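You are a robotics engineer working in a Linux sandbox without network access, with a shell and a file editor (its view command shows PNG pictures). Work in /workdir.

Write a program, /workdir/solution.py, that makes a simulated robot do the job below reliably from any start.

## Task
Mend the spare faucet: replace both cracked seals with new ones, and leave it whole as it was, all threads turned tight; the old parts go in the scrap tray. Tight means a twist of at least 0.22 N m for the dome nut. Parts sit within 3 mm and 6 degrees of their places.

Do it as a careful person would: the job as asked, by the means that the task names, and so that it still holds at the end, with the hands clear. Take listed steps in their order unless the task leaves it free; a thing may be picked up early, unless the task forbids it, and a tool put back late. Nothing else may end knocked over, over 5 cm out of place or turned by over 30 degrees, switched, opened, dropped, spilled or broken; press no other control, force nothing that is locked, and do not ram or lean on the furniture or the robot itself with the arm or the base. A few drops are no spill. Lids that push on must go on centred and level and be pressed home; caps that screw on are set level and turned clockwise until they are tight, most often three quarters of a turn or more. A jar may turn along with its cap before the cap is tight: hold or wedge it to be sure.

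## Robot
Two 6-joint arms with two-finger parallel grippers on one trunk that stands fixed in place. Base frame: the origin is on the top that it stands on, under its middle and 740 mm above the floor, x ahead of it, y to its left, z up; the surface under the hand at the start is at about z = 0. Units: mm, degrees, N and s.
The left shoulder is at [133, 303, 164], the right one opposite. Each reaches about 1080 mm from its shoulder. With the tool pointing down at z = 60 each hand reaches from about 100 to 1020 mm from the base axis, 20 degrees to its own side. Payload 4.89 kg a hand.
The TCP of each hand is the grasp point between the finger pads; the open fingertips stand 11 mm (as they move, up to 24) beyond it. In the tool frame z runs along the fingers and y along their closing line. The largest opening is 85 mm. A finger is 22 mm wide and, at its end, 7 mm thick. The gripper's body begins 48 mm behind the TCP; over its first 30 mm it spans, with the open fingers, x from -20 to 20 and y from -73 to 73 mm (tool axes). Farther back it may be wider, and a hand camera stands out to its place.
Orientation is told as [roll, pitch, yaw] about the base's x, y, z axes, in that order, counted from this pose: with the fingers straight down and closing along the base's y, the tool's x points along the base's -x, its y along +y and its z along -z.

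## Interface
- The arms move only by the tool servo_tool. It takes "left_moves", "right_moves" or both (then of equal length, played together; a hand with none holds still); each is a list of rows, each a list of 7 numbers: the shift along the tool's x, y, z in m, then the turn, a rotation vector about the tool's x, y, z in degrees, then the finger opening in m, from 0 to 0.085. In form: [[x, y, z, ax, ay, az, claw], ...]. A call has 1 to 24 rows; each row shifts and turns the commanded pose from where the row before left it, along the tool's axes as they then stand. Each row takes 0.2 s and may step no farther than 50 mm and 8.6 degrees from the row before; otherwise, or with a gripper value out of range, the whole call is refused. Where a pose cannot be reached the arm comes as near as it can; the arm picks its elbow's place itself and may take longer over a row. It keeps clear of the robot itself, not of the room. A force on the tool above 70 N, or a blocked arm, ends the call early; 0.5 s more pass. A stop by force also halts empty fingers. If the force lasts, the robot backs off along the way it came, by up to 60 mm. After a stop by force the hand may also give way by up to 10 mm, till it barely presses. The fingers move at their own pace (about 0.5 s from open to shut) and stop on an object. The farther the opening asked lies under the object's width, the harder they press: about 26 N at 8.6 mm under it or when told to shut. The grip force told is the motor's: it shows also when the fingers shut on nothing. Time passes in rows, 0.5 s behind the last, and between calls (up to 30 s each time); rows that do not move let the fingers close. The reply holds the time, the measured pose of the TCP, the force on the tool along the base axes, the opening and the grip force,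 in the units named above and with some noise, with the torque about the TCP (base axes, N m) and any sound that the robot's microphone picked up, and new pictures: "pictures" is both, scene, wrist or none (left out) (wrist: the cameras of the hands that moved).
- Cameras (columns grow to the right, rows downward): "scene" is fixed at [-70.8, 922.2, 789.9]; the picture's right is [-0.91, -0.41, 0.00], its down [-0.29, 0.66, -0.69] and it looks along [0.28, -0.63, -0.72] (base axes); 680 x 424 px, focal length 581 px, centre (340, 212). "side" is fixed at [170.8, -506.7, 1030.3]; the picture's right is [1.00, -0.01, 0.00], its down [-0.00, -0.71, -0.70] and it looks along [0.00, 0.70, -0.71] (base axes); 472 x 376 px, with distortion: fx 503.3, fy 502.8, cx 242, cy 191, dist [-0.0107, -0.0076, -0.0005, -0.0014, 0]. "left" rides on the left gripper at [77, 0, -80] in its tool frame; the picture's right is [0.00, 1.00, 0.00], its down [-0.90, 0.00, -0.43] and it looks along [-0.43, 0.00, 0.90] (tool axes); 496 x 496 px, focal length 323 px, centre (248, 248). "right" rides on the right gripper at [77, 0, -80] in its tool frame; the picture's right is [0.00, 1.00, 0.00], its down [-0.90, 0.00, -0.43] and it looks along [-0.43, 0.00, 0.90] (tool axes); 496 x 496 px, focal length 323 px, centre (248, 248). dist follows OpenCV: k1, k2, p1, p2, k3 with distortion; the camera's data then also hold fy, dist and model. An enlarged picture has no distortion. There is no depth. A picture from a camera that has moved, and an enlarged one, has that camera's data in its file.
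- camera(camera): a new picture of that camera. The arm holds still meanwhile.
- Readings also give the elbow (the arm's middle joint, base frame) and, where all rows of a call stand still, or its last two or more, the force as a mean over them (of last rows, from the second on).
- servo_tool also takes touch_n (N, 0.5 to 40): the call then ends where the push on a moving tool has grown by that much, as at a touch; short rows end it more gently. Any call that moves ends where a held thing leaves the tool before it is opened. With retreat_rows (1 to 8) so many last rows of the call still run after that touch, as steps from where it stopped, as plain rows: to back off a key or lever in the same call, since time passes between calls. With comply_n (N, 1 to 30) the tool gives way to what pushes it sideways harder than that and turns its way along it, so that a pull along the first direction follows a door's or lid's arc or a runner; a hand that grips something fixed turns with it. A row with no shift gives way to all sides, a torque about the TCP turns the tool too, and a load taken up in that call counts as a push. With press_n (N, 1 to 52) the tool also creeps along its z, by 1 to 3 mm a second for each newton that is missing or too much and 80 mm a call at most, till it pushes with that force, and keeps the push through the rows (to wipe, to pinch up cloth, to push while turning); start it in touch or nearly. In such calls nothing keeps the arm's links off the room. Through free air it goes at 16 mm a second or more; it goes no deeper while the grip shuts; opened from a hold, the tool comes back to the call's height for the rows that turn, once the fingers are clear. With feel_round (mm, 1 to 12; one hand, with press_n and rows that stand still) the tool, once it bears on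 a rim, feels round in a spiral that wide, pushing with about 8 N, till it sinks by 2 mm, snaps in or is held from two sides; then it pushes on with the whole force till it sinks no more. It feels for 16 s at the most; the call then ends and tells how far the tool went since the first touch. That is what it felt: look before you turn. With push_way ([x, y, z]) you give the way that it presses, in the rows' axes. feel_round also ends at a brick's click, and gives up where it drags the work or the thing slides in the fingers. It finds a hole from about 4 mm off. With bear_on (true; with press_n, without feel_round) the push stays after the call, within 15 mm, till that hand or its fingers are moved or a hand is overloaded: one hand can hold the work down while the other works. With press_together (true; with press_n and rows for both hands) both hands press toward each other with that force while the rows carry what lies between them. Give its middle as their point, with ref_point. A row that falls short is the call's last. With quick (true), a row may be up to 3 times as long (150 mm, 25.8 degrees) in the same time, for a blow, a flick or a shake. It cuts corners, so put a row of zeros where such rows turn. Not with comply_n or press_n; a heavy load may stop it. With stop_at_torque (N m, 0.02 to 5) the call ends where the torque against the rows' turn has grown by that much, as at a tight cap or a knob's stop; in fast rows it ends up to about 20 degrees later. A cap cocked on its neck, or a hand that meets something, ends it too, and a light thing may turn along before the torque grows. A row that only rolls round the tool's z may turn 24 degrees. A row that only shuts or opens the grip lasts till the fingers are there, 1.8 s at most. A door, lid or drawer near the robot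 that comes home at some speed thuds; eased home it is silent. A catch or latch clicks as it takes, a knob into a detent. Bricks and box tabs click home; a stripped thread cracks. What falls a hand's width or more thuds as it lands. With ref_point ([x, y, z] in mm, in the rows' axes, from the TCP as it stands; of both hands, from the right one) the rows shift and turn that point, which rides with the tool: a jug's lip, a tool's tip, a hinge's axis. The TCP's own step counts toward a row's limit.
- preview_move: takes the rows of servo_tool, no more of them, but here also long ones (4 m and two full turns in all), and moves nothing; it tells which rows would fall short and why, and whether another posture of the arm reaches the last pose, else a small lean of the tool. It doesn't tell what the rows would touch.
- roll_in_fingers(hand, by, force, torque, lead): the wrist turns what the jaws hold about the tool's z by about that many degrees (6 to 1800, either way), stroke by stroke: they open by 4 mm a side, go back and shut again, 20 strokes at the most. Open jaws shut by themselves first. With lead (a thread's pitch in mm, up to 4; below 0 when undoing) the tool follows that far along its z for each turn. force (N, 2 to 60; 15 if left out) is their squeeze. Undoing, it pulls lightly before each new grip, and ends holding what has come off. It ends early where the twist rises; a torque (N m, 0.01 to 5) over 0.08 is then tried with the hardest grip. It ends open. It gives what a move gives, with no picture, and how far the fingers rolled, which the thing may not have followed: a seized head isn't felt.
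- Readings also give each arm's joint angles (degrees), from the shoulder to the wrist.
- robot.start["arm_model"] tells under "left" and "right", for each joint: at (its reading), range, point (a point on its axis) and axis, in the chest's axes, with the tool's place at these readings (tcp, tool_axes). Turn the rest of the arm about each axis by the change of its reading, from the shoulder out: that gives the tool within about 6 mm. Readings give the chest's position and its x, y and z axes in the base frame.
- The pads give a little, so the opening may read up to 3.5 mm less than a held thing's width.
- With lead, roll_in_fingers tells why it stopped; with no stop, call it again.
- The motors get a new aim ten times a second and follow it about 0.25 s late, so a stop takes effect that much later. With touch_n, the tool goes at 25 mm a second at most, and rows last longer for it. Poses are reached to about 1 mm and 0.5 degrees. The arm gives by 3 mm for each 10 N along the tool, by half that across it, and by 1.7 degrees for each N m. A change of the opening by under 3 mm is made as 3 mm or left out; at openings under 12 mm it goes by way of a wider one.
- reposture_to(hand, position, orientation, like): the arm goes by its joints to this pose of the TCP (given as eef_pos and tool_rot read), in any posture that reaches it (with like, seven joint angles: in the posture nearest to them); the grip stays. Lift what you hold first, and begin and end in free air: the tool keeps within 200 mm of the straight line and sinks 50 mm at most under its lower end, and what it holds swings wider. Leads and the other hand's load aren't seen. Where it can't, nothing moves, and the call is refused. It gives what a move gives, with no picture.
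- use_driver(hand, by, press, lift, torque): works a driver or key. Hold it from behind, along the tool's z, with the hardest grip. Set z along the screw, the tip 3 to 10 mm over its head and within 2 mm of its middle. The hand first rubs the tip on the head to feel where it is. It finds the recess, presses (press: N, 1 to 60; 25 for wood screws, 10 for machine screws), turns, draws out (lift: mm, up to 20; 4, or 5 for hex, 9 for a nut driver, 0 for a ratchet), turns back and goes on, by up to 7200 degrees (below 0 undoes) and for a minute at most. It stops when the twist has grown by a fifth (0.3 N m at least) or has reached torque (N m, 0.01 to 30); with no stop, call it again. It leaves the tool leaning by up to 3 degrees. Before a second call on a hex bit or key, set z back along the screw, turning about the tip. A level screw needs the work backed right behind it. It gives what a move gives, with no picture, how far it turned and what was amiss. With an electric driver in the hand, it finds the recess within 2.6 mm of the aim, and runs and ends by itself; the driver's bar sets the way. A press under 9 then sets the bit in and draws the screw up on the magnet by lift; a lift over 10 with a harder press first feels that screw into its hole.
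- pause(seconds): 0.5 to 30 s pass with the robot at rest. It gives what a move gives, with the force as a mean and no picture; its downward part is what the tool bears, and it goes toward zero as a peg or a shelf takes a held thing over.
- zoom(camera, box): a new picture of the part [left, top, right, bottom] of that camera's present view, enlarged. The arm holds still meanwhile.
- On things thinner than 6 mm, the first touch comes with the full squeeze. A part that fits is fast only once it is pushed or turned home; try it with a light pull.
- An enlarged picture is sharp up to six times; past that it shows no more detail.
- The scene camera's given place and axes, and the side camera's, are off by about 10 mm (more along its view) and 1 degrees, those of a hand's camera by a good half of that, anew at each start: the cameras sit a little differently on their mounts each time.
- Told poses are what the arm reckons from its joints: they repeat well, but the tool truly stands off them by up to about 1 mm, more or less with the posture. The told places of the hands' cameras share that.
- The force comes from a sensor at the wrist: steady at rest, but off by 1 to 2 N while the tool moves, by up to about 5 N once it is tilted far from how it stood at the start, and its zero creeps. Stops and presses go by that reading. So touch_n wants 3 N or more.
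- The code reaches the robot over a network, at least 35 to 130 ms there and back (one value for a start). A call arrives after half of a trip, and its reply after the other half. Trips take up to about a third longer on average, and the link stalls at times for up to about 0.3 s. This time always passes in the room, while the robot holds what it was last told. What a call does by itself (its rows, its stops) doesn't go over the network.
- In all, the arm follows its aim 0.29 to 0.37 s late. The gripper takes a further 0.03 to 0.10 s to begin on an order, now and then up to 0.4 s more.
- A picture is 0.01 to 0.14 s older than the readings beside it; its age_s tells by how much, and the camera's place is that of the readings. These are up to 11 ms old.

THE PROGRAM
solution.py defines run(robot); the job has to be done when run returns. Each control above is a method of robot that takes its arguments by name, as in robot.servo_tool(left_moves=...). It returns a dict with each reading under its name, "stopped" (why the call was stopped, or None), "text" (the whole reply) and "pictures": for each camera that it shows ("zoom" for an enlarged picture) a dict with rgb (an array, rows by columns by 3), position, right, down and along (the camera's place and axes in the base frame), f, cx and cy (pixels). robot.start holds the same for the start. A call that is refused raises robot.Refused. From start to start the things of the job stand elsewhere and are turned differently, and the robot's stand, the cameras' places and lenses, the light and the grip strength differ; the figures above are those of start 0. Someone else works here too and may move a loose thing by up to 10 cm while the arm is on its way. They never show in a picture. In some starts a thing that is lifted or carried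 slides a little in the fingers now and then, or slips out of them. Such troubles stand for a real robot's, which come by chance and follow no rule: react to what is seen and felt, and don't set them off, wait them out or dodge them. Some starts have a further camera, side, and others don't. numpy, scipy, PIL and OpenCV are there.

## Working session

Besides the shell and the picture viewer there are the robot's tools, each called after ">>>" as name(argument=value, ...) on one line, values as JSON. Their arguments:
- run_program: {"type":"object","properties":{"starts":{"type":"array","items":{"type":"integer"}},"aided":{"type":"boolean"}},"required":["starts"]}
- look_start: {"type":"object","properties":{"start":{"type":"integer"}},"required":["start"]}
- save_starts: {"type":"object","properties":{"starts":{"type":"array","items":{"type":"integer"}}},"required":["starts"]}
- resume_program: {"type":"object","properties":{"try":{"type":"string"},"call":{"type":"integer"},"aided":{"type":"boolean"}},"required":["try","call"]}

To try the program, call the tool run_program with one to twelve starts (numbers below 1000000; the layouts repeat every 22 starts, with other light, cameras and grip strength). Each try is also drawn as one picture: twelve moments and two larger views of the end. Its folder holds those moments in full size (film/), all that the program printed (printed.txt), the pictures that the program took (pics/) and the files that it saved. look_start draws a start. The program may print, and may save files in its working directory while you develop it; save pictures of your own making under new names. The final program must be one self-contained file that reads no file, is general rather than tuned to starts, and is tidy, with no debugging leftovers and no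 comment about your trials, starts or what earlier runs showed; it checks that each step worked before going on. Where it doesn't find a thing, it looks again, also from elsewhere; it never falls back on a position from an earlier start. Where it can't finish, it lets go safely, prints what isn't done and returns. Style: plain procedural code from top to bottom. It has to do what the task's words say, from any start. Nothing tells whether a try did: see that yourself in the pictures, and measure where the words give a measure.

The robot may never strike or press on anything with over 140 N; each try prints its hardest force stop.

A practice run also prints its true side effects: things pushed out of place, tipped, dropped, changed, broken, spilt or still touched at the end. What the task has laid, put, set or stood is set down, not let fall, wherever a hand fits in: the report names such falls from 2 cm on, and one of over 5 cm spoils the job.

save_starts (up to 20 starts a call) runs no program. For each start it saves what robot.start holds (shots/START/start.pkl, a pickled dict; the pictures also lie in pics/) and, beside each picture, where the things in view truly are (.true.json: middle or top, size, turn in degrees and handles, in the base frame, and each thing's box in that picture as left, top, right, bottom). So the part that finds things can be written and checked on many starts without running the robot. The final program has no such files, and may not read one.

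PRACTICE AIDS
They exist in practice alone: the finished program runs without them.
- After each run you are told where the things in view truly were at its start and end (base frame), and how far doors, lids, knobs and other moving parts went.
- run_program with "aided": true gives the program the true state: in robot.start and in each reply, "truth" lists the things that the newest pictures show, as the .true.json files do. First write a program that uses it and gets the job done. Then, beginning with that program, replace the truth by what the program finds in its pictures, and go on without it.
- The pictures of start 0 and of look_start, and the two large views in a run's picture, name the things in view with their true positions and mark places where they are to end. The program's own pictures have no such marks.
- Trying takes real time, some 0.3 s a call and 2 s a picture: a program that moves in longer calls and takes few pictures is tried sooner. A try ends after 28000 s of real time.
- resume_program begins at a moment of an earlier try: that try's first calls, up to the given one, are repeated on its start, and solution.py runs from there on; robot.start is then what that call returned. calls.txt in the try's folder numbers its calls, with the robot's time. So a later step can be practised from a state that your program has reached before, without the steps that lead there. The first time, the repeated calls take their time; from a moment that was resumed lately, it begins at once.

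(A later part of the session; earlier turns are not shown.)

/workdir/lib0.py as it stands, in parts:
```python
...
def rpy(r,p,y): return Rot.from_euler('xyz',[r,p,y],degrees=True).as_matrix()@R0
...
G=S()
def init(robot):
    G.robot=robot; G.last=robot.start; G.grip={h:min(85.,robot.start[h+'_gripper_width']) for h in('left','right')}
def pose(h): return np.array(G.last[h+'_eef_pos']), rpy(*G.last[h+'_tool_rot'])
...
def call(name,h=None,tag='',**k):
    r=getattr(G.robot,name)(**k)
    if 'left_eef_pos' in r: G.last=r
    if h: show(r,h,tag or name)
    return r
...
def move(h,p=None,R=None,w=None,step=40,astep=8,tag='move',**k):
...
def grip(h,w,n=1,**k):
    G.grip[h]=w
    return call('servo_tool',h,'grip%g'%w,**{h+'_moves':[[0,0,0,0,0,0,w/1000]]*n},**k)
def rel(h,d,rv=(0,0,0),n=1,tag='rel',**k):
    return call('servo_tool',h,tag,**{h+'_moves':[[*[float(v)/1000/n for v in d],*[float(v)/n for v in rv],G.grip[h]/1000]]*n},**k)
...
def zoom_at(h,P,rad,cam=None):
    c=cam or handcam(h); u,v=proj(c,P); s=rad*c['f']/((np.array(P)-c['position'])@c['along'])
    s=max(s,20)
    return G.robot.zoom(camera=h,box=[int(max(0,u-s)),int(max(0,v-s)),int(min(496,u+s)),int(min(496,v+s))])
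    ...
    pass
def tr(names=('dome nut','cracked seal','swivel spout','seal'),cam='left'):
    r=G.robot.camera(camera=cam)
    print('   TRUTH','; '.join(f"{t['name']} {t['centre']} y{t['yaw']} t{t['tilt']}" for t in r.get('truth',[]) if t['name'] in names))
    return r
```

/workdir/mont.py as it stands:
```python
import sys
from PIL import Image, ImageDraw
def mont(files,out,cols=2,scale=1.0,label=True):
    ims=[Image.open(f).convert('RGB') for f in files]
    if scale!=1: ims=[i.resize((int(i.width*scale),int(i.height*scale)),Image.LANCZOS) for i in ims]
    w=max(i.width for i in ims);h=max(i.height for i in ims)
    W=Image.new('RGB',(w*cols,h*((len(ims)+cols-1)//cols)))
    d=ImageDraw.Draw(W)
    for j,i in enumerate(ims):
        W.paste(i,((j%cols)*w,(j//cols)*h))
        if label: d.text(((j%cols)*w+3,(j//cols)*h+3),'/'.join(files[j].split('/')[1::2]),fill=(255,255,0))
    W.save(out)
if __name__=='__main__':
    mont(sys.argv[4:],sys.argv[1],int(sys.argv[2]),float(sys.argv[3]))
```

>>> run_program(starts=[7], aided=true)

```text
start 7: the program ran to its end; ended at 144 s after 25 calls; force stops 0; side effects: none; picture: runs/006_start7/film.png
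truly, at the start (base frame, mm): seal middle [336.0, 232.0, 5.0], turned -139.0 degrees; swivel spout middle [226.0, 555.0, 89.0], turned -114.0 degrees; seal middle [325.0, 151.0, 5.0], turned 162.0 degrees; dome nut middle [255.0, 620.0, 115.0], turned -90.0 degrees; cracked seal middle [255.0, 620.0, 97.0], turned -90.0 degrees; fix scrap top [255.0, 396.0, 4.0], turned 82.0 degrees; vent cap middle [315.0, -75.0, 8.0], turned -90.0 degrees; seedling pot middle [313.0, -155.0, 24.0], turned -90.0 degrees; seedling pot middle [240.0, -115.0, 24.0], turned -90.0 degrees; spares block middle [250.0, 145.0, 10.0], turned -90.0 degrees; seedling pot middle [240.0, -195.0, 24.0], turned -90.0 degrees; leaflet middle [524.0, 312.0, 133.0], turned -103.0 degrees; seedling pot middle [313.0, -235.0, 24.0], turned -90.0 degrees
truly, at the end (base frame, mm): seal middle [336.0, 232.0, 5.0], turned -139.0 degrees; swivel spout middle [228.0, 554.0, 87.0], turned -113.0 degrees; seal middle [325.0, 151.0, 5.0], turned 162.0 degrees; dome nut middle [255.0, 620.0, 120.0], turned -32.0 degrees; cracked seal middle [255.0, 619.0, 97.0], turned -88.0 degrees; fix scrap top [255.0, 396.0, 4.0], turned 82.0 degrees; scrap tray middle [255.0, 396.0, 11.0], turned 82.0 degrees; vent cap middle [315.0, -75.0, 8.0], turned -90.0 degrees; leaflet middle [524.0, 312.0, 133.0], turned -103.0 degrees; seedling pot middle [313.0, -155.0, 24.0], turned -90.0 degrees; seedling pot middle [240.0, -115.0, 24.0], turned -90.0 degrees; spares block middle [250.0, 145.0, 10.0], turned -90.0 degrees; seedling pot middle [240.0, -195.0, 24.0], turned -90.0 degrees; seedling pot middle [313.0, -235.0, 24.0], turned -90.0 degrees
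0.0, 144.0, 114.4, 90.6, 46.3] STOP None
     ['fingers rolled: -180.0', 'strokes: 3']
   TRUTH seal [336.0, 232.0, 5.0] y-139.0 t0; swivel spout [228.0, 554.0, 87.0] y-113.0 t2; seal [325.0, 151.0, 5.0] y162.0 t0; dome nut [255.0, 620.0, 116.0] y150.0 t0; cracked seal [255.0, 620.0, 98.0] y-88.0 t1
roll_in_fingers t 58.4 p [255.2, 620.6, 128.0] r [1.5, -0.3, 119.9] F [0.2, 0.4, 0.1] T [-0.07, 0.01, -0.01] w 60.1 0.0 q [-73.2, -28.5, 0.0, 143.6, 114.2, 91.2, 46.7] STOP None
     ['fingers rolled: -180.0', 'strokes: 3']
   TRUTH seal [336.0, 232.0, 5.0] y-139.0 t0; swivel spout [228.0, 554.0, 87.0] y-113.0 t2; seal [325.0, 151.0, 5.0] y162.0 t0; dome nut [255.0, 620.0, 117.0] y-31.0 t0; cracked seal [255.0, 619.0, 97.0] y-88.0 t2
roll_in_fingers t 79.3 p [255.7, 619.9, 128.4] r [1.4, -0.5, 119.9] F [0.0, -0.5, -0.1] T [0.08, -0.02, 0.01] w 60.1 0.0 q [-73.0, -28.7, 0.0, 143.6, 114.3, 91.3, 47.0] STOP None
     ['fingers rolled: -180.0', 'strokes: 3']
   TRUTH seal [336.0, 232.0, 5.0] y-139.0 t0; swivel spout [228.0, 554.0, 87.0] y-113.0 t2; seal [325.0, 151.0, 5.0] y162.0 t0; dome nut [255.0, 620.0, 118.0] y149.0 t0; cracked seal [255.0, 619.0, 97.0] y-88.0 t2
roll_in_fingers t 101.0 p [255.5, 620.1, 128.9] r [1.4, -0.6, 119.8] F [0.3, 0.3, -0.5] T [-0.04, -0.01, -0.01] w 60.1 0.1 q [-73.0, -28.8, 0.0, 143.6, 114.2, 91.4, 46.9] STOP None
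     ['fingers rolled: -180.0', 'strokes: 3']
   TRUTH seal [336.0, 232.0, 5.0] y-139.0 t0; swivel spout [228.0, 554.0, 87.0] y-113.0 t2; seal [325.0, 151.0, 5.0] y162.0 t0; dome nut [255.0, 620.0, 119.0] y-32.0 t0; cracked seal [255.0, 619.0, 97.0] y-88.0 t2
roll_in_fingers t 122.0 p [255.9, 620.0, 129.7] r [1.6, -0.6, 120.2] F [-0.2, 0.3, -0.4] T [-0.05, -0.04, 0.0] w 60.1 0.0 q [-72.8, -28.6, 0.0, 143.4, 114.0, 91.5, 47.5] STOP None
     ['fingers rolled: -180.0', 'strokes: 3']
   TRUTH seal [336.0, 232.0, 5.0] y-139.0 t0; swivel spout [228.0, 554.0, 87.0] y-113.0 t2; seal [325.0, 151.0, 5.0] y162.0 t0; dome nut [255.0, 620.0, 119.0] y148.0 t0; cracked seal [255.0, 619.0, 97.0] y-88.0 t2
roll_in_fingers t 143.8 p [255.7, 620.3, 130.2] r [1.9, -0.4, 120.3] F [0.2, 0.1, -0.1] T [-0.05, -0.02, -0.02] w 60.1 0.0 q [-72.7, -28.4, 0.0, 143.1, 113.5, 91.6, 47.6] STOP None
     ['fingers rolled: -180.0', 'strokes: 3']
   TRUTH seal [336.0, 232.0, 5.0] y-139.0 t0; swivel spout [228.0, 554.0, 87.0] y-113.0 t2; seal [325.0, 151.0, 5.0] y162.0 t0; dome nut [255.0, 620.0, 120.0] y-32.0 t0; cracked seal [255.0, 619.0, 97.0] y-88.0 t2
```

```bash
cd /workdir; sed -E 's/seal \[3[23][0-9.]+, [0-9.]+, 5.0\] y[-0-9.]+ t0; //g' runs/006_start7/printed.txt | head -24 | cut -c1-260; python3 mont.py pics/m.png 4 0.8 $(ls runs/006_start7/pics/*.png | tail -n +5)
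```

```text
[255. 620. 115.]
move t 1.9 p [339.3, 700.5, 249.4] r [0.1, 0.0, 0.0] F [-0.5, 0.6, 0.4] T [-0.08, -0.1, -0.01] w 85.1 0.0 q [-64.9, -15.1, 0.0, 117.3, 102.2, 90.1, -64.9] STOP None
move t 4.2 p [255.6, 619.5, 180.4] r [-0.2, 0.1, 60.0] F [-0.2, 0.2, 0.0] T [-0.02, -0.06, -0.02] w 56.3 0.0 q [-74.3, -33.5, 0.0, 137.6, 104.0, 89.9, -14.3] STOP None
   TRUTH swivel spout [226.0, 555.0, 89.0] y-114.0 t0; dome nut [255.0, 620.0, 115.0] y-90.0 t0; cracked seal [255.0, 620.0, 97.0] y-90.0 t0
move t 5.4 p [253.9, 619.9, 125.8] r [0.3, 0.1, 59.9] F [-0.8, -0.4, 0.1] T [0.07, -0.15, 0.0] w 56.3 0.0 q [-74.3, -29.6, 0.0, 144.6, 115.0, 90.4, -14.3] STOP None
   TRUTH swivel spout [226.0, 555.0, 89.0] y-114.0 t0; dome nut [255.0, 620.0, 115.0] y-90.0 t0; cracked seal [255.0, 620.0, 97.0] y-90.0 t0
grip30 t 6.6 p [254.8, 619.5, 126.3] r [0.1, 0.0, 59.9] F [0.9, -2.3, 0.3] T [-0.17, -0.33, 0.1] w 40.0 28.5 q [-74.2, -29.7, 0.0, 144.6, 114.9, 90.1, -14.3] STOP None
   TRUTH swivel spout [226.0, 555.0, 89.0] y-114.0 t0; dome nut [255.0, 620.0, 115.0] y-90.0 t0; cracked seal [255.0, 620.0, 97.0] y-90.0 t0
rel t 8.2 p [255.0, 619.5, 126.3] r [0.1, 0.1, 80.0] F [2.5, -3.4, 0.6] T [0.02, -0.04, -0.04] w 40.0 29.5 q [-74.2, -29.6, 0.0, 144.5, 114.8, 90.1, 5.8] STOP None
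   TRUTH swivel spout [226.0, 555.0, 89.0] y-114.0 t0; dome nut [255.0, 620.0, 116.0] y-70.0 t0; cracked seal [255.0, 620.0, 97.0] y-90.0 t0
rel t 9.8 p [255.2, 619.5, 126.4] r [0.1, 0.1, 100.0] F [2.8, -3.2, 0.2] T [0.0, 0.08, -0.04] w 40.0 29.2 q [-74.2, -29.6, 0.0, 144.5, 114.7, 90.1, 25.7] STOP None
   TRUTH swivel spout [227.0, 554.0, 89.0] y-113.0 t0; dome nut [255.0, 620.0, 116.0] y-50.0 t0; cracked seal [255.0, 620.0, 97.0] y-89.0 t0
rel t 11.4 p [255.6, 619.6, 126.4] r [0.1, 0.0, 119.8] F [1.1, -3.0, 1.0] T [-0.06, -0.19, -0.04] w 40.0 29.5 q [-74.1, -29.6, 0.0, 144.5, 114.8, 90.1, 45.7] STOP None
   TRUTH swivel spout [228.0, 554.0, 89.0] y-112.0 t0; dome nut [255.0, 620.0, 116.0] y-30.0 t0; cracked seal [255.0, 620.0, 97.0] y-88.0 t0
roll_in_fingers t 34.8 p [255.4, 620.1, 127.0] r [0.9, -0.1, 119.9] F [-0.3, -0.3, 0.1] T [0.04, -0.07, 0.0] w 60.1 0.0 q [-73.7, -29.0, 0.0, 144.0, 114.4, 90.6, 46.3] STOP None
     ['fingers rolled: -180.0', 'strokes: 3']
   TRUTH swivel spout [228.0, 554.0, 87.0] y-113.0 t2; dome nut [255.0, 620.0, 116.0] y150.0 t0; cracked seal [255.0, 620.0, 98.0] y-88.0 t1
roll_in_fingers t 58.4 p [255.2, 620.6, 128.0] r [1.5, -0.3, 119.9] F [0.2, 0.4, 0.1] T [-0.07, 0.01, -0.01] w 60.1 0.0 q [-73.2, -28.5, 0.0, 143.6, 114.2, 91.2, 46.7] STOP None
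     ['fingers rolled: -180.0', 'strokes: 3']
   TRUTH swivel spout [228.0, 554.0, 87.0] y-113.0 t2; dome nut [255.0, 620.0, 117.0] y-31.0 t0; cracked seal [255.0, 619.0, 97.0] y-88.0 t2
roll_in_fingers t 79.3 p [255.7, 619.9, 128.4] r [1.4, -0.5, 119.9] F [0.0, -0.5, -0.1] T [0.08, -0.02, 0.01] w 60.1 0.0 q [-73.0, -28.7, 0.0, 143.6, 114.3, 91.3, 47.0] STOP None
     ['fingers rolled: -180.0', 'strokes: 3']
   TRUTH swivel spout [228.0, 554.0, 87.0] y-113.0 t2; dome nut [255.0, 620.0, 118.0] y149.0 t0; cracked seal [255.0, 619.0, 97.0] y-88.0 t2
roll_in_fingers t 101.0 p [255.5, 620.1, 128.9] r [1.4, -0.6, 119.8] F [0.3, 0.3, -0.5] T [-0.04, -0.01, -0.01] w 60.1 0.1 q [-73.0, -28.8, 0.0, 143.6, 114.2, 91.4, 46.9] STOP None
```

View /workdir/pics/m.png

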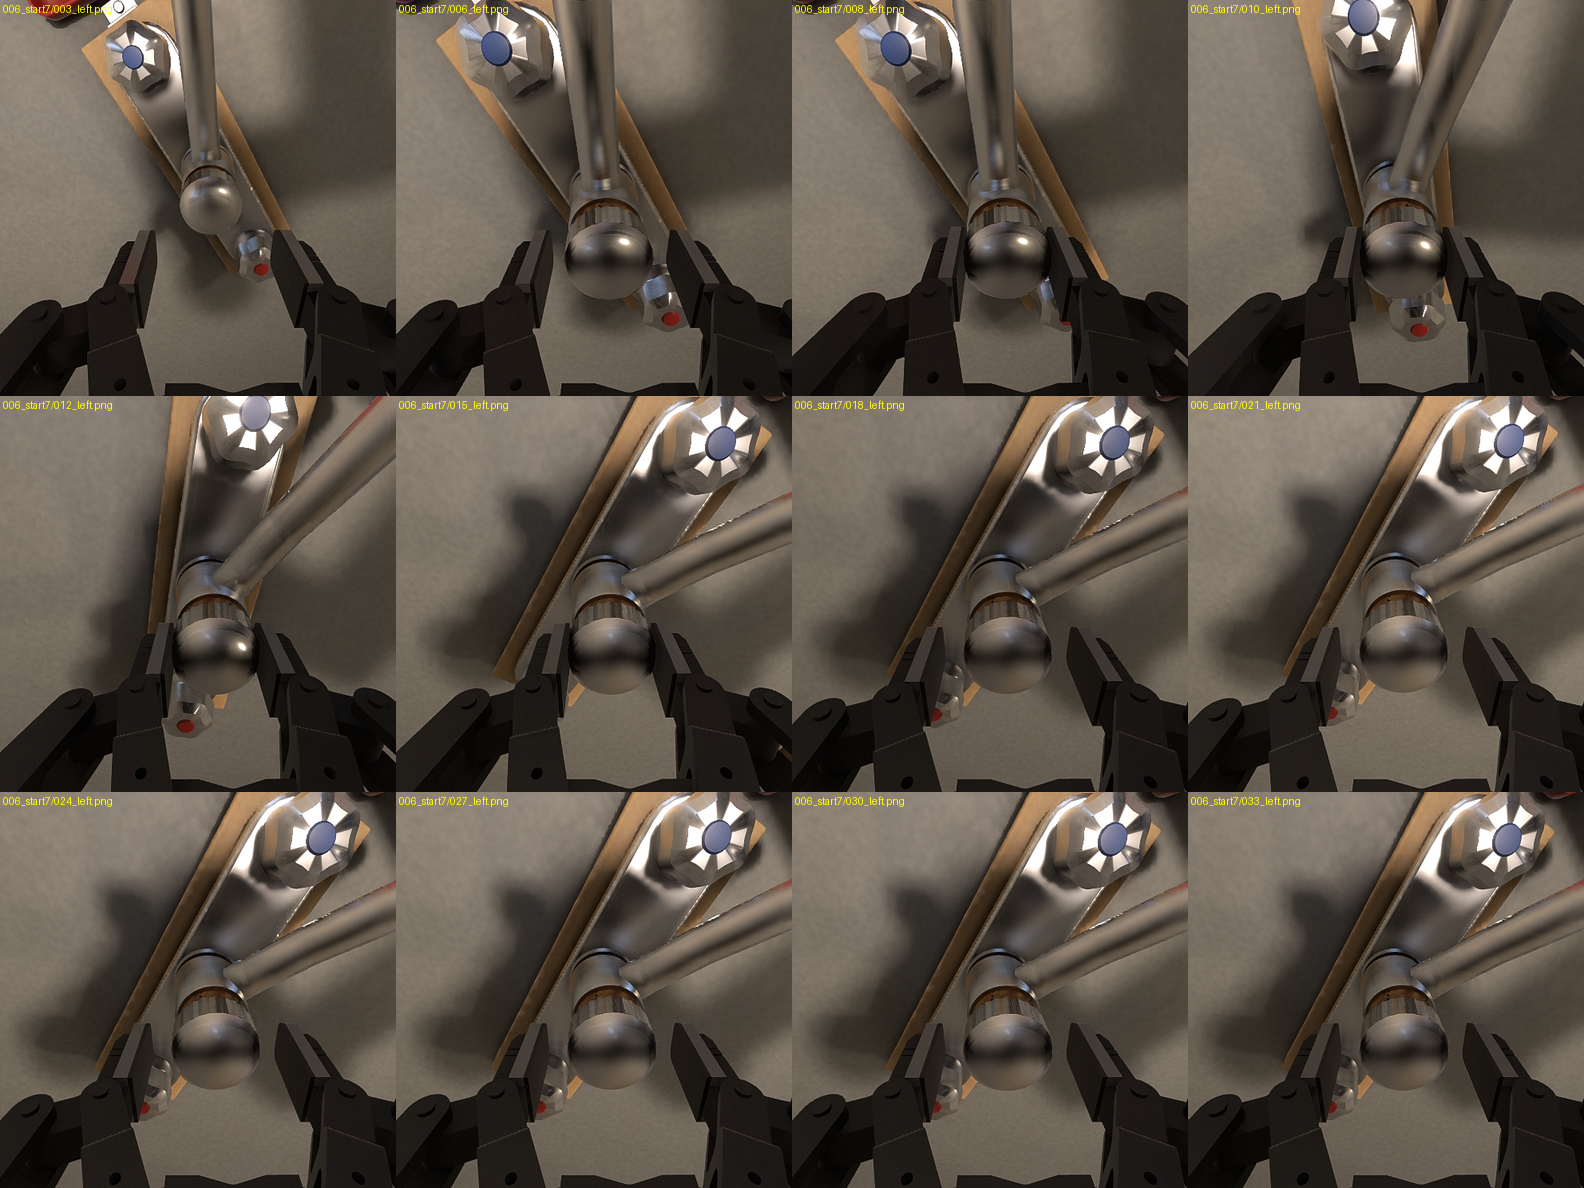

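```bash
cd /workdir; cat runs/006_start7/calls.txt | tail -3
sed -i "s/if t\['name'\] in names))/if t['name'] in names and not (t['name']=='seal' and t['centre'][2]==5 and not allseals)))/; s/def tr(names=('dome nut','cracked seal','swivel spout','seal'),cam='left')/def tr(names=('dome nut','cracked seal','swivel spout','seal'),cam='left',allseals=False)/" lib0.py
cat > exp.py <<'E'
def run(robot):
    init(robot)
    h='left'
    G.grip[h]=60
    for i in range(8):
        r=call('roll_in_fingers',h,hand=h,by=-180,force=20,lead=-1.5)
        tr()
        if r[h+'_gripper_force']>5: break
    G.grip[h]=30
    rel(h,[0,0,-10],n=4)
    tr()
    rel(h,[0,0,-40],n=4)
    tr()
    zoom_at(h,[255,620,100],40)
E
cat lib0.py exp.py > solution.py
```

```text
23 122.1 s camera
24 143.8 s roll_in_fingers
25 143.8 s camera
```

>>> resume_program(try="006_start7", call=25, aided=true)

```text
start 7: the program ran to its end; ended at 401 s after 19 calls; force stops 0; side effects: fix nut is still touched; picture: runs/007_start7/film.png
truly, at the start (base frame, mm): seal middle [336.0, 232.0, 5.0], turned -139.0 degrees; swivel spout middle [226.0, 555.0, 89.0], turned -114.0 degrees; seal middle [325.0, 151.0, 5.0], turned 162.0 degrees; dome nut middle [255.0, 620.0, 115.0], turned -90.0 degrees; cracked seal middle [255.0, 620.0, 97.0], turned -90.0 degrees; fix scrap top [255.0, 396.0, 4.0], turned 82.0 degrees; vent cap middle [315.0, -75.0, 8.0], turned -90.0 degrees; seedling pot middle [313.0, -155.0, 24.0], turned -90.0 degrees; seedling pot middle [240.0, -115.0, 24.0], turned -90.0 degrees; spares block middle [250.0, 145.0, 10.0], turned -90.0 degrees; seedling pot middle [240.0, -195.0, 24.0], turned -90.0 degrees; leaflet middle [524.0, 312.0, 133.0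], turned -103.0 degrees; seedling pot middle [313.0, -235.0, 24.0], turned -90.0 degrees
truly, at the end (base frame, mm): seal middle [336.0, 232.0, 5.0], turned -139.0 degrees; swivel spout middle [228.0, 554.0, 87.0], turned -113.0 degrees; seal middle [325.0, 151.0, 5.0], turned 162.0 degrees; dome nut middle [256.0, 620.0, 175.0], turned -172.0 degrees; cracked seal middle [255.0, 619.0, 97.0], turned -88.0 degrees; fix scrap top [255.0, 396.0, 4.0], turned 82.0 degrees; scrap tray middle [255.0, 396.0, 11.0], turned 82.0 degrees; vent cap middle [315.0, -75.0, 8.0], turned -90.0 degrees; seedling pot middle [313.0, -155.0, 24.0], turned -90.0 degrees; seedling pot middle [240.0, -115.0, 24.0], turned -90.0 degrees; leaflet middle [524.0, 312.0, 133.0], turned -103.0 degrees; spares block middle [250.0, 145.0, 10.0], turned -90.0 degrees; seedling pot middle [240.0, -195.0, 24.0], turned -90.0 degrees; seedling pot middle [313.0, -235.0, 24.0], turned -90.0 degrees
 too hard, or the strokes slip, at about 0.61 N m
     ['fingers rolled: -127.0', 'strokes: 6', 'stopped: it turns too hard, or the strokes slip, at about 0.61 N m']
   TRUTH swivel spout [228.0, 554.0, 87.0] y-113.0 t2; dome nut [255.0, 620.0, 120.0] y22.0 t0; cracked seal [255.0, 619.0, 97.0] y-88.0 t2
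roll_in_fingers t 306.1 p [255.1, 620.8, 134.8] r [0.8, 0.1, 101.1] F [0.1, 0.4, -0.2] T [-0.06, 0.01, -0.01] w 59.6 0.1 q [-73.8, -29.7, 0.0, 143.1, 112.9, 90.6, 27.3] STOP None
     ['fingers rolled: -180.0', 'strokes: 6']
   TRUTH swivel spout [228.0, 554.0, 87.0] y-113.0 t2; dome nut [255.0, 620.0, 120.0] y22.0 t0; cracked seal [255.0, 619.0, 97.0] y-88.0 t2
roll_in_fingers t 347.5 p [255.4, 620.5, 135.9] r [0.8, 0.1, 98.3] F [0.0, 0.0, -0.5] T [-0.02, -0.01, -0.03] w 59.6 0.0 q [-73.7, -29.8, 0.0, 143.0, 112.7, 90.6, 24.6] STOP None
     ['fingers rolled: -180.0', 'strokes: 6']
   TRUTH swivel spout [228.0, 554.0, 87.0] y-113.0 t2; dome nut [255.0, 620.0, 120.0] y22.0 t0; cracked seal [255.0, 619.0, 97.0] y-88.0 t2
roll_in_fingers t 389.0 p [255.1, 620.7, 137.6] r [0.7, -0.1, 95.7] F [0.6, 0.2, 0.1] T [-0.04, 0.06, -0.01] w 58.7 0.0 q [-73.8, -30.2, 0.0, 142.9, 112.6, 90.6, 21.9] STOP None
     ['fingers rolled: -180.0', 'strokes: 5']
   TRUTH swivel spout [228.0, 554.0, 87.0] y-113.0 t2; dome nut [255.0, 620.0, 120.0] y58.0 t0; cracked seal [255.0, 619.0, 97.0] y-88.0 t2
roll_in_fingers t 397.7 p [254.9, 620.0, 142.5] r [-0.3, -0.5, -134.2] F [-0.4, 0.2, -1.6] T [-0.03, -0.1, -0.01] w 39.6 32.8 q [-73.9, -30.7, 0.0, 142.3, 111.3, 90.5, 151.9] STOP it has come off its thread and is still held
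     ['fingers rolled: -130.0', 'strokes: 2', 'stopped: it has come off its thread and is still held']
   TRUTH swivel spout [228.0, 554.0, 87.0] y-113.0 t2; dome nut [255.0, 620.0, 125.0] y-172.0 t1; cracked seal [255.0, 619.0, 97.0] y-88.0 t2
rel t 399.3 p [254.7, 619.7, 153.1] r [-0.3, -0.5, -134.2] F [-0.1, -0.5, -1.4] T [0.07, -0.03, -0.03] w 39.6 32.5 q [-73.9, -31.6, 0.0, 141.0, 109.2, 90.5, 151.9] STOP None
   TRUTH swivel spout [228.0, 554.0, 87.0] y-113.0 t2; dome nut [255.0, 620.0, 135.0] y-172.0 t1; cracked seal [255.0, 619.0, 97.0] y-88.0 t2
rel t 400.9 p [255.6, 620.0, 192.9] r [-0.3, -0.5, -134.2] F [0.8, -0.2, -0.9] T [0.03, 0.09, -0.02] w 39.6 32.7 q [-73.8, -33.6, 0.0, 135.8, 101.9, 90.5, 152.0] STOP None
   TRUTH swivel spout [228.0, 554.0, 87.0] y-113.0 t2; dome nut [256.0, 620.0, 175.0] y-172.0 t1; cracked seal [255.0, 619.0, 97.0] y-88.0 t2
```

```bash
cd /workdir; head -14 runs/007_start7/printed.txt | cut -c1-300; cat runs/007_start7/calls.txt | tail -22; python3 mont.py pics/m.png 4 0.8 $(ls runs/007_start7/pics/*.png | tail -n 12)
```

```text
roll_in_fingers t 185.8 p [255.8, 620.0, 131.4] r [1.6, -0.5, 118.3] F [0.2, 0.3, -0.1] T [-0.03, 0.01, 0.01] w 59.6 0.0 q [-72.8, -28.8, 0.0, 143.2, 113.6, 91.5, 45.5] STOP None
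     ['fingers rolled: -180.0', 'strokes: 6']
   TRUTH swivel spout [228.0, 554.0, 87.0] y-113.0 t2; dome nut [255.0, 620.0, 120.0] y19.0 t0; cracked seal [255.0, 619.0, 97.0] y-88.0 t2
roll_in_fingers t 217.7 p [255.5, 620.1, 132.1] r [1.4, -0.4, 116.6] F [-0.2, 0.0, -0.9] T [0.01, -0.05, -0.01] w 59.2 0.0 q [-73.0, -29.1, 0.0, 143.2, 113.4, 91.3, 43.6] STOP None
     ['fingers rolled: -180.0', 'strokes: 4']
   TRUTH swivel spout [228.0, 554.0, 87.0] y-113.0 t2; dome nut [255.0, 620.0, 120.0] y22.0 t0; cracked seal [255.0, 619.0, 97.0] y-88.0 t2
roll_in_fingers t 264.5 p [255.5, 620.0, 134.0] r [1.0, 0.1, 104.4] F [0.4, 0.2, -0.3] T [-0.05, 0.03, -0.01] w 60.1 0.1 q [-73.5, -29.5, 0.0, 143.1, 113.0, 90.8, 30.9] STOP it turns too hard, or the strokes slip, at about 0.61 N m
     ['fingers rolled: -127.0', 'strokes: 6', 'stopped: it turns too hard, or the strokes slip, at about 0.61 N m']
   TRUTH swivel spout [228.0, 554.0, 87.0] y-113.0 t2; dome nut [255.0, 620.0, 120.0] y22.0 t0; cracked seal [255.0, 619.0, 97.0] y-88.0 t2
roll_in_fingers t 306.1 p [255.1, 620.8, 134.8] r [0.8, 0.1, 101.1] F [0.1, 0.4, -0.2] T [-0.06, 0.01, -0.01] w 59.6 0.1 q [-73.8, -29.7, 0.0, 143.1, 112.9, 90.6, 27.3] STOP None
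     ['fingers rolled: -180.0', 'strokes: 6']
   TRUTH swivel spout [228.0, 554.0, 87.0] y-113.0 t2; dome nut [255.0, 620.0, 120.0] y22.0 t0; cracked seal [255.0, 619.0, 97.0] y-88.0 t2
roll_in_fingers t 347.5 p [255.4, 620.5, 135.9] r [0.8, 0.1, 98.3] F [0.0, 0.0, -0.5] T [-0.02, -0.01, -0.03] w 59.6 0.0 q [-73.7, -29.8, 0.0, 143.0, 112.7, 90.6, 24.6] STOP None
     ['fingers rolled: -180.0', 'strokes: 6']
23 122.1 s camera
24 143.8 s roll_in_fingers
25 143.8 s camera
26 185.8 s roll_in_fingers
27 185.9 s camera
28 217.7 s roll_in_fingers
29 217.8 s camera
30 264.5 s roll_in_fingers
31 264.6 s camera
32 306.1 s roll_in_fingers
33 306.2 s camera
34 347.5 s roll_in_fingers
35 347.6 s camera
36 389.0 s roll_in_fingers
37 389.1 s camera
38 397.7 s roll_in_fingers
39 397.7 s camera
40 399.3 s servo_tool
41 399.3 s camera
42 400.9 s servo_tool
43 400.9 s camera
44 401.0 s zoom
```

View /workdir/pics/m.png

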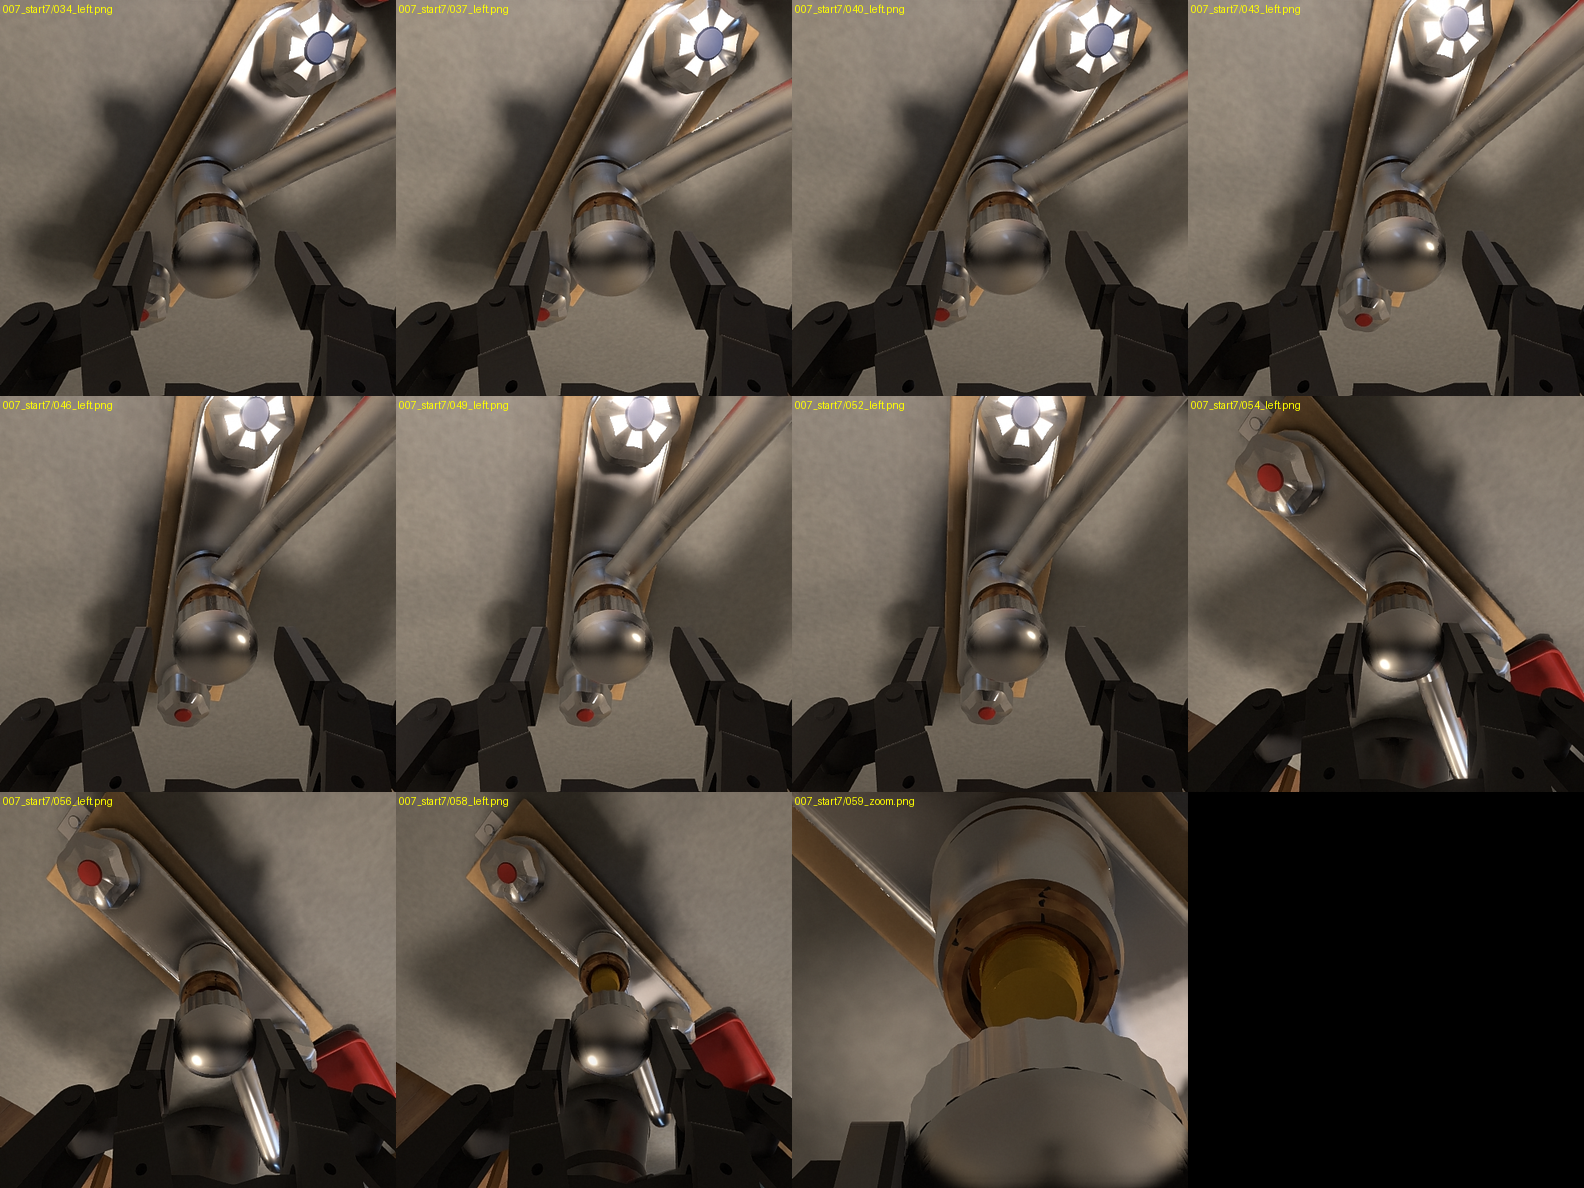

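```bash
cd /workdir; cat > exp.py <<'E'
def run(robot):
    init(robot)
    h='left'
    move(h,[340,700,250],rpy(0,0,0))
    move(h,[255,620,180],rpy(0,0,-60),w=56)
    move(h,[255,620,126],rpy(0,0,-60))
    move(h,[255,620,126],rpy(0,0,-60))
    tot=0
    for k in range(6):
        grip(h,30)
        for i in range(5):
            r=rel(h,[0,0,-1.5*54/360],[0,0,-54],n=3,tag='turn%d'%(tot+54)); tot+=54
        tr()
        if k>=4: break
        grip(h,54)
        rel(h,[0,0,0],[0,0,270],n=12)
    rel(h,[0,0,-3],n=4)
    tr()
E
cat lib0.py exp.py > solution.py
```

```text
(no output)
```

>>> run_program(starts=[7], aided=true)

```text
start 7: the program ran to its end; ended at 66 s after 49 calls; force stops 0; side effects: fix nut is still touched; picture: runs/008_start7/film.png
truly, at the start (base frame, mm): seal middle [336.0, 232.0, 5.0], turned -139.0 degrees; swivel spout middle [226.0, 555.0, 89.0], turned -114.0 degrees; seal middle [325.0, 151.0, 5.0], turned 162.0 degrees; dome nut middle [255.0, 620.0, 115.0], turned -90.0 degrees; cracked seal middle [255.0, 620.0, 97.0], turned -90.0 degrees; fix scrap top [255.0, 396.0, 4.0], turned 82.0 degrees; vent cap middle [315.0, -75.0, 8.0], turned -90.0 degrees; seedling pot middle [313.0, -155.0, 24.0], turned -90.0 degrees; seedling pot middle [240.0, -115.0, 24.0], turned -90.0 degrees; spares block middle [250.0, 145.0, 10.0], turned -90.0 degrees; seedling pot middle [240.0, -195.0, 24.0], turned -90.0 degrees; leaflet middle [524.0, 312.0, 133.0], turned -103.0 degrees; seedling pot middle [313.0, -235.0, 24.0], turned -90.0 degrees
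truly, at the end (base frame, mm): seal middle [336.0, 232.0, 5.0], turned -139.0 degrees; swivel spout middle [227.0, 554.0, 87.0], turned -113.0 degrees; seal middle [325.0, 151.0, 5.0], turned 162.0 degrees; dome nut middle [255.0, 620.0, 124.0], turned 179.0 degrees; cracked seal middle [255.0, 619.0, 97.0], turned -89.0 degrees; fix scrap top [255.0, 396.0, 4.0], turned 82.0 degrees; scrap tray middle [255.0, 396.0, 11.0], turned 82.0 degrees; vent cap middle [315.0, -75.0, 8.0], turned -90.0 degrees; seedling pot middle [313.0, -155.0, 24.0], turned -90.0 degrees; leaflet middle [524.0, 312.0, 133.0], turned -103.0 degrees; seedling pot middle [240.0, -115.0, 24.0], turned -90.0 degrees; spares block middle [250.0, 145.0, 10.0], turned -90.0 degrees; seedling pot middle [240.0, -195.0, 24.0], turned -90.0 degrees; seedling pot middle [313.0, -235.0, 24.0], turned -90.0 degrees
STOP None
turn972 t 49.3 p [255.4, 620.2, 130.6] r [0.3, -0.1, 102.0] F [-0.5, 0.1, -0.4] T [0.06, -0.06, -0.07] w 40.0 28.8 q [-74.0, -29.9, 0.0, 143.9, 114.0, 90.3, 27.9] STOP None
turn1026 t 50.6 p [255.2, 620.1, 130.8] r [0.2, -0.2, 155.8] F [0.8, 0.0, 0.4] T [-0.13, 0.17, -0.05] w 40.0 30.2 q [-74.2, -29.9, 0.0, 143.9, 113.8, 90.2, 81.7] STOP None
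turn1080 t 51.9 p [255.2, 619.9, 131.0] r [0.1, -0.1, -150.2] F [-0.1, -0.1, -0.1] T [0.0, -0.05, -0.05] w 40.0 29.8 q [-74.4, -30.1, 0.0, 143.9, 113.7, 90.0, 135.4] STOP None
   TRUTH swivel spout [227.0, 554.0, 87.0] y-113.0 t2; dome nut [255.0, 620.0, 120.0] y-91.0 t0; cracked seal [255.0, 619.0, 97.0] y-89.0 t2
grip54 t 53.1 p [255.2, 619.9, 131.0] r [0.1, -0.1, -150.2] F [0.1, 0.5, -0.2] T [-0.07, -0.01, -0.01] w 53.9 0.0 q [-74.4, -30.1, 0.0, 143.9, 113.7, 90.0, 135.4] STOP None
rel t 56.2 p [255.3, 619.6, 131.4] r [0.0, 0.0, -60.0] F [-0.1, 0.1, -0.7] T [0.0, -0.05, -0.01] w 53.9 0.1 q [-74.3, -30.2, 0.0, 144.0, 113.8, 90.0, -134.3] STOP None
grip30 t 57.3 p [255.3, 619.7, 131.6] r [0.1, 0.1, -60.0] F [-0.6, 0.1, 0.2] T [0.04, -0.12, -0.02] w 40.0 29.2 q [-74.3, -30.3, 0.0, 144.0, 113.8, 90.0, -134.3] STOP None
turn1134 t 58.6 p [255.2, 619.6, 131.6] r [0.1, 0.2, -5.9] F [0.3, -0.3, 0.3] T [0.0, 0.03, 0.0] w 40.0 29.6 q [-74.2, -30.2, 0.0, 143.9, 113.8, 90.2, -80.0] STOP None
turn1188 t 59.9 p [255.0, 619.7, 132.2] r [0.2, 0.2, 48.2] F [0.2, 0.5, 0.0] T [-0.01, -0.03, -0.01] w 40.0 29.3 q [-74.1, -30.1, 0.0, 143.7, 113.5, 90.3, -25.9] STOP None
turn1242 t 61.2 p [254.9, 619.7, 132.1] r [0.2, -0.1, 102.1] F [0.2, 0.1, -0.5] T [-0.03, 0.0, 0.01] w 40.0 29.3 q [-74.1, -30.2, 0.0, 143.8, 113.7, 90.3, 28.0] STOP None
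turn1296 t 62.5 p [254.8, 619.6, 132.4] r [-0.1, -0.3, 155.9] F [0.3, 0.1, -0.1] T [-0.01, 0.01, -0.02] w 40.0 28.6 q [-74.1, -30.3, 0.0, 143.9, 113.7, 90.2, 81.8] STOP None
turn1350 t 63.9 p [254.8, 619.6, 132.6] r [-0.2, -0.3, -149.9] F [0.6, -0.2, -0.9] T [0.05, 0.04, -0.02] w 40.0 29.3 q [-74.1, -30.2, 0.0, 143.7, 113.5, 90.3, 136.0] STOP None
   TRUTH swivel spout [227.0, 554.0, 87.0] y-113.0 t2; dome nut [255.0, 620.0, 121.0] y179.0 t0; cracked seal [255.0, 619.0, 97.0] y-89.0 t2
rel t 65.5 p [254.9, 619.9, 136.1] r [-0.2, -0.3, -150.1] F [0.0, 0.4, -1.1] T [-0.05, -0.04, -0.01] w 40.0 29.0 q [-74.1, -30.5, 0.0, 143.3, 112.7, 90.3, 135.9] STOP None
   TRUTH swivel spout [227.0, 554.0, 87.0] y-113.0 t2; dome nut [255.0, 620.0, 124.0] y179.0 t0; cracked seal [255.0, 619.0, 97.0] y-89.0 t2
```

```bash
cd /workdir; cut -c1-135 runs/008_start7/printed.txt | grep -v TRUTH | head -36
```

```text
move t 1.9 p [339.3, 700.5, 249.4] r [0.1, 0.0, 0.0] F [-0.5, 0.6, 0.4] T [-0.08, -0.1, -0.01] w 85.1 0.0 q [-64.9, -15.1, 0.0, 117.3, 
move t 4.2 p [255.6, 619.8, 180.5] r [0.1, -0.3, -59.8] F [-0.3, 0.0, -0.1] T [0.01, -0.06, -0.02] w 56.3 0.0 q [-74.5, -33.5, 0.0, 137
move t 5.3 p [254.4, 620.1, 126.3] r [-0.1, 0.2, -60.2] F [-0.6, 0.3, 0.6] T [-0.02, -0.11, -0.02] w 56.3 0.0 q [-74.3, -29.7, 0.0, 144
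move t 6.2 p [254.6, 620.1, 125.3] r [-0.1, 0.2, -60.2] F [-0.8, 0.1, 0.7] T [0.01, -0.13, -0.02] w 56.3 0.0 q [-74.3, -29.7, 0.0, 144.
grip30 t 7.3 p [255.0, 620.4, 125.8] r [0.0, 0.2, -59.8] F [2.1, 1.0, 1.0] T [0.08, -0.19, 0.06] w 40.0 29.1 q [-74.3, -29.7, 0.0, 144.
turn54 t 8.7 p [255.0, 620.0, 126.1] r [0.0, 0.3, -6.1] F [-0.9, -1.9, 1.3] T [0.15, -0.13, -0.04] w 40.0 29.2 q [-74.1, -29.5, 0.0, 14
turn108 t 10.0 p [255.1, 619.6, 126.3] r [0.1, 0.2, 48.1] F [-0.4, -1.1, -0.2] T [-0.06, -0.2, 0.02] w 40.0 29.1 q [-74.2, -29.6, 0.0, 
turn162 t 11.3 p [255.5, 619.5, 126.5] r [0.1, 0.2, 102.0] F [0.9, 0.0, 0.4] T [0.01, 0.04, -0.04] w 40.0 28.8 q [-74.3, -29.6, 0.0, 14
turn216 t 12.6 p [255.7, 619.7, 126.7] r [0.1, -0.2, 156.0] F [-0.1, -0.6, 1.3] T [0.04, -0.22, -0.04] w 40.0 28.8 q [-74.0, -29.5, 0.0
turn270 t 13.9 p [255.6, 620.2, 126.9] r [0.1, 0.0, -149.9] F [2.7, 2.8, -1.2] T [0.14, -0.04, -0.03] w 40.0 28.9 q [-74.3, -29.6, 0.0,
grip54 t 15.1 p [254.9, 619.5, 126.6] r [0.1, 0.0, -149.8] F [0.0, 0.0, -0.6] T [0.0, -0.03, -0.01] w 53.9 0.0 q [-74.5, -29.8, 0.0, 14
rel t 18.2 p [255.2, 619.6, 126.4] r [0.0, -0.2, -60.1] F [0.0, -0.3, 0.5] T [0.06, -0.03, -0.01] w 53.9 0.0 q [-74.4, -29.7, 0.0, 144.
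grip30 t 19.3 p [255.4, 619.7, 126.6] r [0.1, -0.2, -60.1] F [0.2, -0.1, 0.3] T [0.0, 0.12, -0.04] w 40.0 29.4 q [-74.5, -29.8, 0.0, 14
turn324 t 20.6 p [255.3, 620.0, 126.9] r [0.0, -0.1, -5.8] F [-0.1, 1.1, 0.2] T [0.04, -0.11, -0.04] w 40.0 29.7 q [-74.4, -29.8, 0.0, 
turn378 t 21.9 p [255.3, 620.2, 127.1] r [0.0, 0.0, 47.9] F [-0.5, -0.6, 0.8] T [0.2, 0.1, -0.05] w 40.0 29.6 q [-74.3, -29.7, 0.0, 144
turn432 t 24.1 p [255.1, 620.3, 127.4] r [0.2, -0.1, 102.0] F [-1.2, 0.3, -0.4] T [-0.01, -0.24, 0.02] w 40.0 29.4 q [-74.2, -29.7, 0.0
turn486 t 25.6 p [255.0, 620.1, 127.8] r [0.1, -0.1, 156.1] F [0.4, 0.9, -2.1] T [-0.09, 0.04, -0.05] w 40.0 29.3 q [-74.2, -29.7, 0.0,
turn540 t 26.9 p [255.0, 619.9, 128.1] r [0.1, -0.2, -150.1] F [1.5, 0.8, -3.9] T [0.06, 0.18, -0.03] w 40.0 29.8 q [-74.3, -29.7, 0.0,
grip54 t 28.9 p [255.0, 620.1, 128.3] r [0.1, -0.2, -150.1] F [0.1, -0.1, -0.3] T [0.02, 0.0, 0.0] w 53.9 0.1 q [-74.3, -29.7, 0.0, 144
rel t 32.0 p [255.3, 620.1, 128.2] r [0.1, -0.1, -59.9] F [0.1, -0.2, -0.8] T [0.03, -0.02, -0.01] w 53.9 0.1 q [-74.5, -29.9, 0.0, 144
grip30 t 33.4 p [255.2, 619.8, 128.5] r [0.0, -0.1, -59.9] F [0.1, -0.7, 0.6] T [-0.02, 0.08, -0.01] w 40.0 29.5 q [-74.5, -29.9, 0.0, 
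turn594 t 34.7 p [255.2, 619.7, 128.8] r [0.0, 0.0, -6.1] F [0.0, -0.2, -0.3] T [0.01, -0.04, -0.04] w 40.0 28.8 q [-74.4, -30.0, 0.0, 
turn648 t 36.0 p [255.3, 619.7, 129.0] r [0.1, 0.0, 47.8] F [-0.1, -0.2, -0.3] T [0.01, -0.03, -0.03] w 40.0 29.7 q [-74.3, -29.9, 0.0,
turn702 t 37.3 p [255.3, 619.9, 129.1] r [0.2, 0.0, 102.2] F [-0.5, -0.3, 0.7] T [0.05, -0.11, -0.05] w 40.0 29.1 q [-74.2, -29.8, 0.0,
turn756 t 38.6 p [255.4, 619.9, 129.3] r [0.2, -0.1, 155.9] F [0.0, 0.3, -0.5] T [0.01, -0.02, -0.05] w 40.0 29.0 q [-74.2, -29.8, 0.0,
turn810 t 39.9 p [255.3, 620.0, 129.6] r [0.2, -0.2, -150.1] F [-0.1, 0.3, -2.9] T [0.06, -0.05, -0.04] w 40.0 29.6 q [-74.3, -29.8, 0.
grip54 t 41.1 p [255.3, 620.0, 129.6] r [0.2, -0.2, -150.1] F [-0.4, -0.1, 0.1] T [0.01, -0.07, -0.01] w 53.9 0.1 q [-74.3, -29.8, 0.0,
rel t 44.2 p [254.9, 619.4, 129.6] r [0.1, -0.1, -60.2] F [0.0, 0.2, -0.1] T [-0.01, -0.02, -0.02] w 53.9 0.0 q [-74.5, -30.2, 0.0, 144
grip30 t 45.3 p [255.4, 619.6, 129.9] r [0.2, -0.1, -59.8] F [-0.6, 0.2, 0.5] T [0.02, -0.12, -0.03] w 40.0 29.6 q [-74.5, -30.2, 0.0, 
turn864 t 46.6 p [255.5, 619.7, 130.1] r [0.2, 0.0, -5.8] F [-0.5, 0.0, 0.6] T [0.03, -0.14, -0.06] w 40.0 29.4 q [-74.2, -30.1, 0.0, 1
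turn918 t 48.0 p [255.5, 620.0, 130.3] r [0.3, 0.1, 47.8] F [-0.3, 0.1, 0.4] T [0.05, -0.05, -0.03] w 40.0 29.5 q [-74.1, -29.9, 0.0, 1
turn972 t 49.3 p [255.4, 620.2, 130.6] r [0.3, -0.1, 102.0] F [-0.5, 0.1, -0.4] T [0.06, -0.06, -0.07] w 40.0 28.8 q [-74.0, -29.9, 0.0
turn1026 t 50.6 p [255.2, 620.1, 130.8] r [0.2, -0.2, 155.8] F [0.8, 0.0, 0.4] T [-0.13, 0.17, -0.05] w 40.0 30.2 q [-74.2, -29.9, 0.0,
turn1080 t 51.9 p [255.2, 619.9, 131.0] r [0.1, -0.1, -150.2] F [-0.1, -0.1, -0.1] T [0.0, -0.05, -0.05] w 40.0 29.8 q [-74.4, -30.1, 0
grip54 t 53.1 p [255.2, 619.9, 131.0] r [0.1, -0.1, -150.2] F [0.1, 0.5, -0.2] T [-0.07, -0.01, -0.01] w 53.9 0.0 q [-74.4, -30.1, 0.0,
rel t 56.2 p [255.3, 619.6, 131.4] r [0.0, 0.0, -60.0] F [-0.1, 0.1, -0.7] T [0.0, -0.05, -0.01] w 53.9 0.1 q [-74.3, -30.2, 0.0, 144.0
```

```bash
cd /workdir; cat > exp.py <<'E'
def run(robot):
    init(robot)
    h='left'; G.grip[h]=30
    move(h,[255,620,180])
    move(h,[380,720,180],rpy(0,0,90))
    move(h,[380,720,30])
    rel(h,[0,0,12],n=6,touch_n=4)
    grip(h,60)
    move(h,[380,720,200])
    tr()
    move(h,[255,620,170],rpy(0,0,66),w=50)
    tr(); zoom_at(h,[255,620,100],30)
    move(h,[255,620,115.5])
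    move(h,[255,620,115.5])
    for w in (36,33,30):
        grip(h,w)
    tr(); zoom_at(h,[255,620,100],30)
    for i in range(6):
        rel(h,[0,0,-2],n=2)
    tr(); zoom_at(h,[255,620,100],30)
    rel(h,[0,0,-40],n=4)
    tr(); zoom_at(h,pose(h)[0]-[0,0,18],30)
E
cat lib0.py exp.py > solution.py
```

```text
(no output)
```

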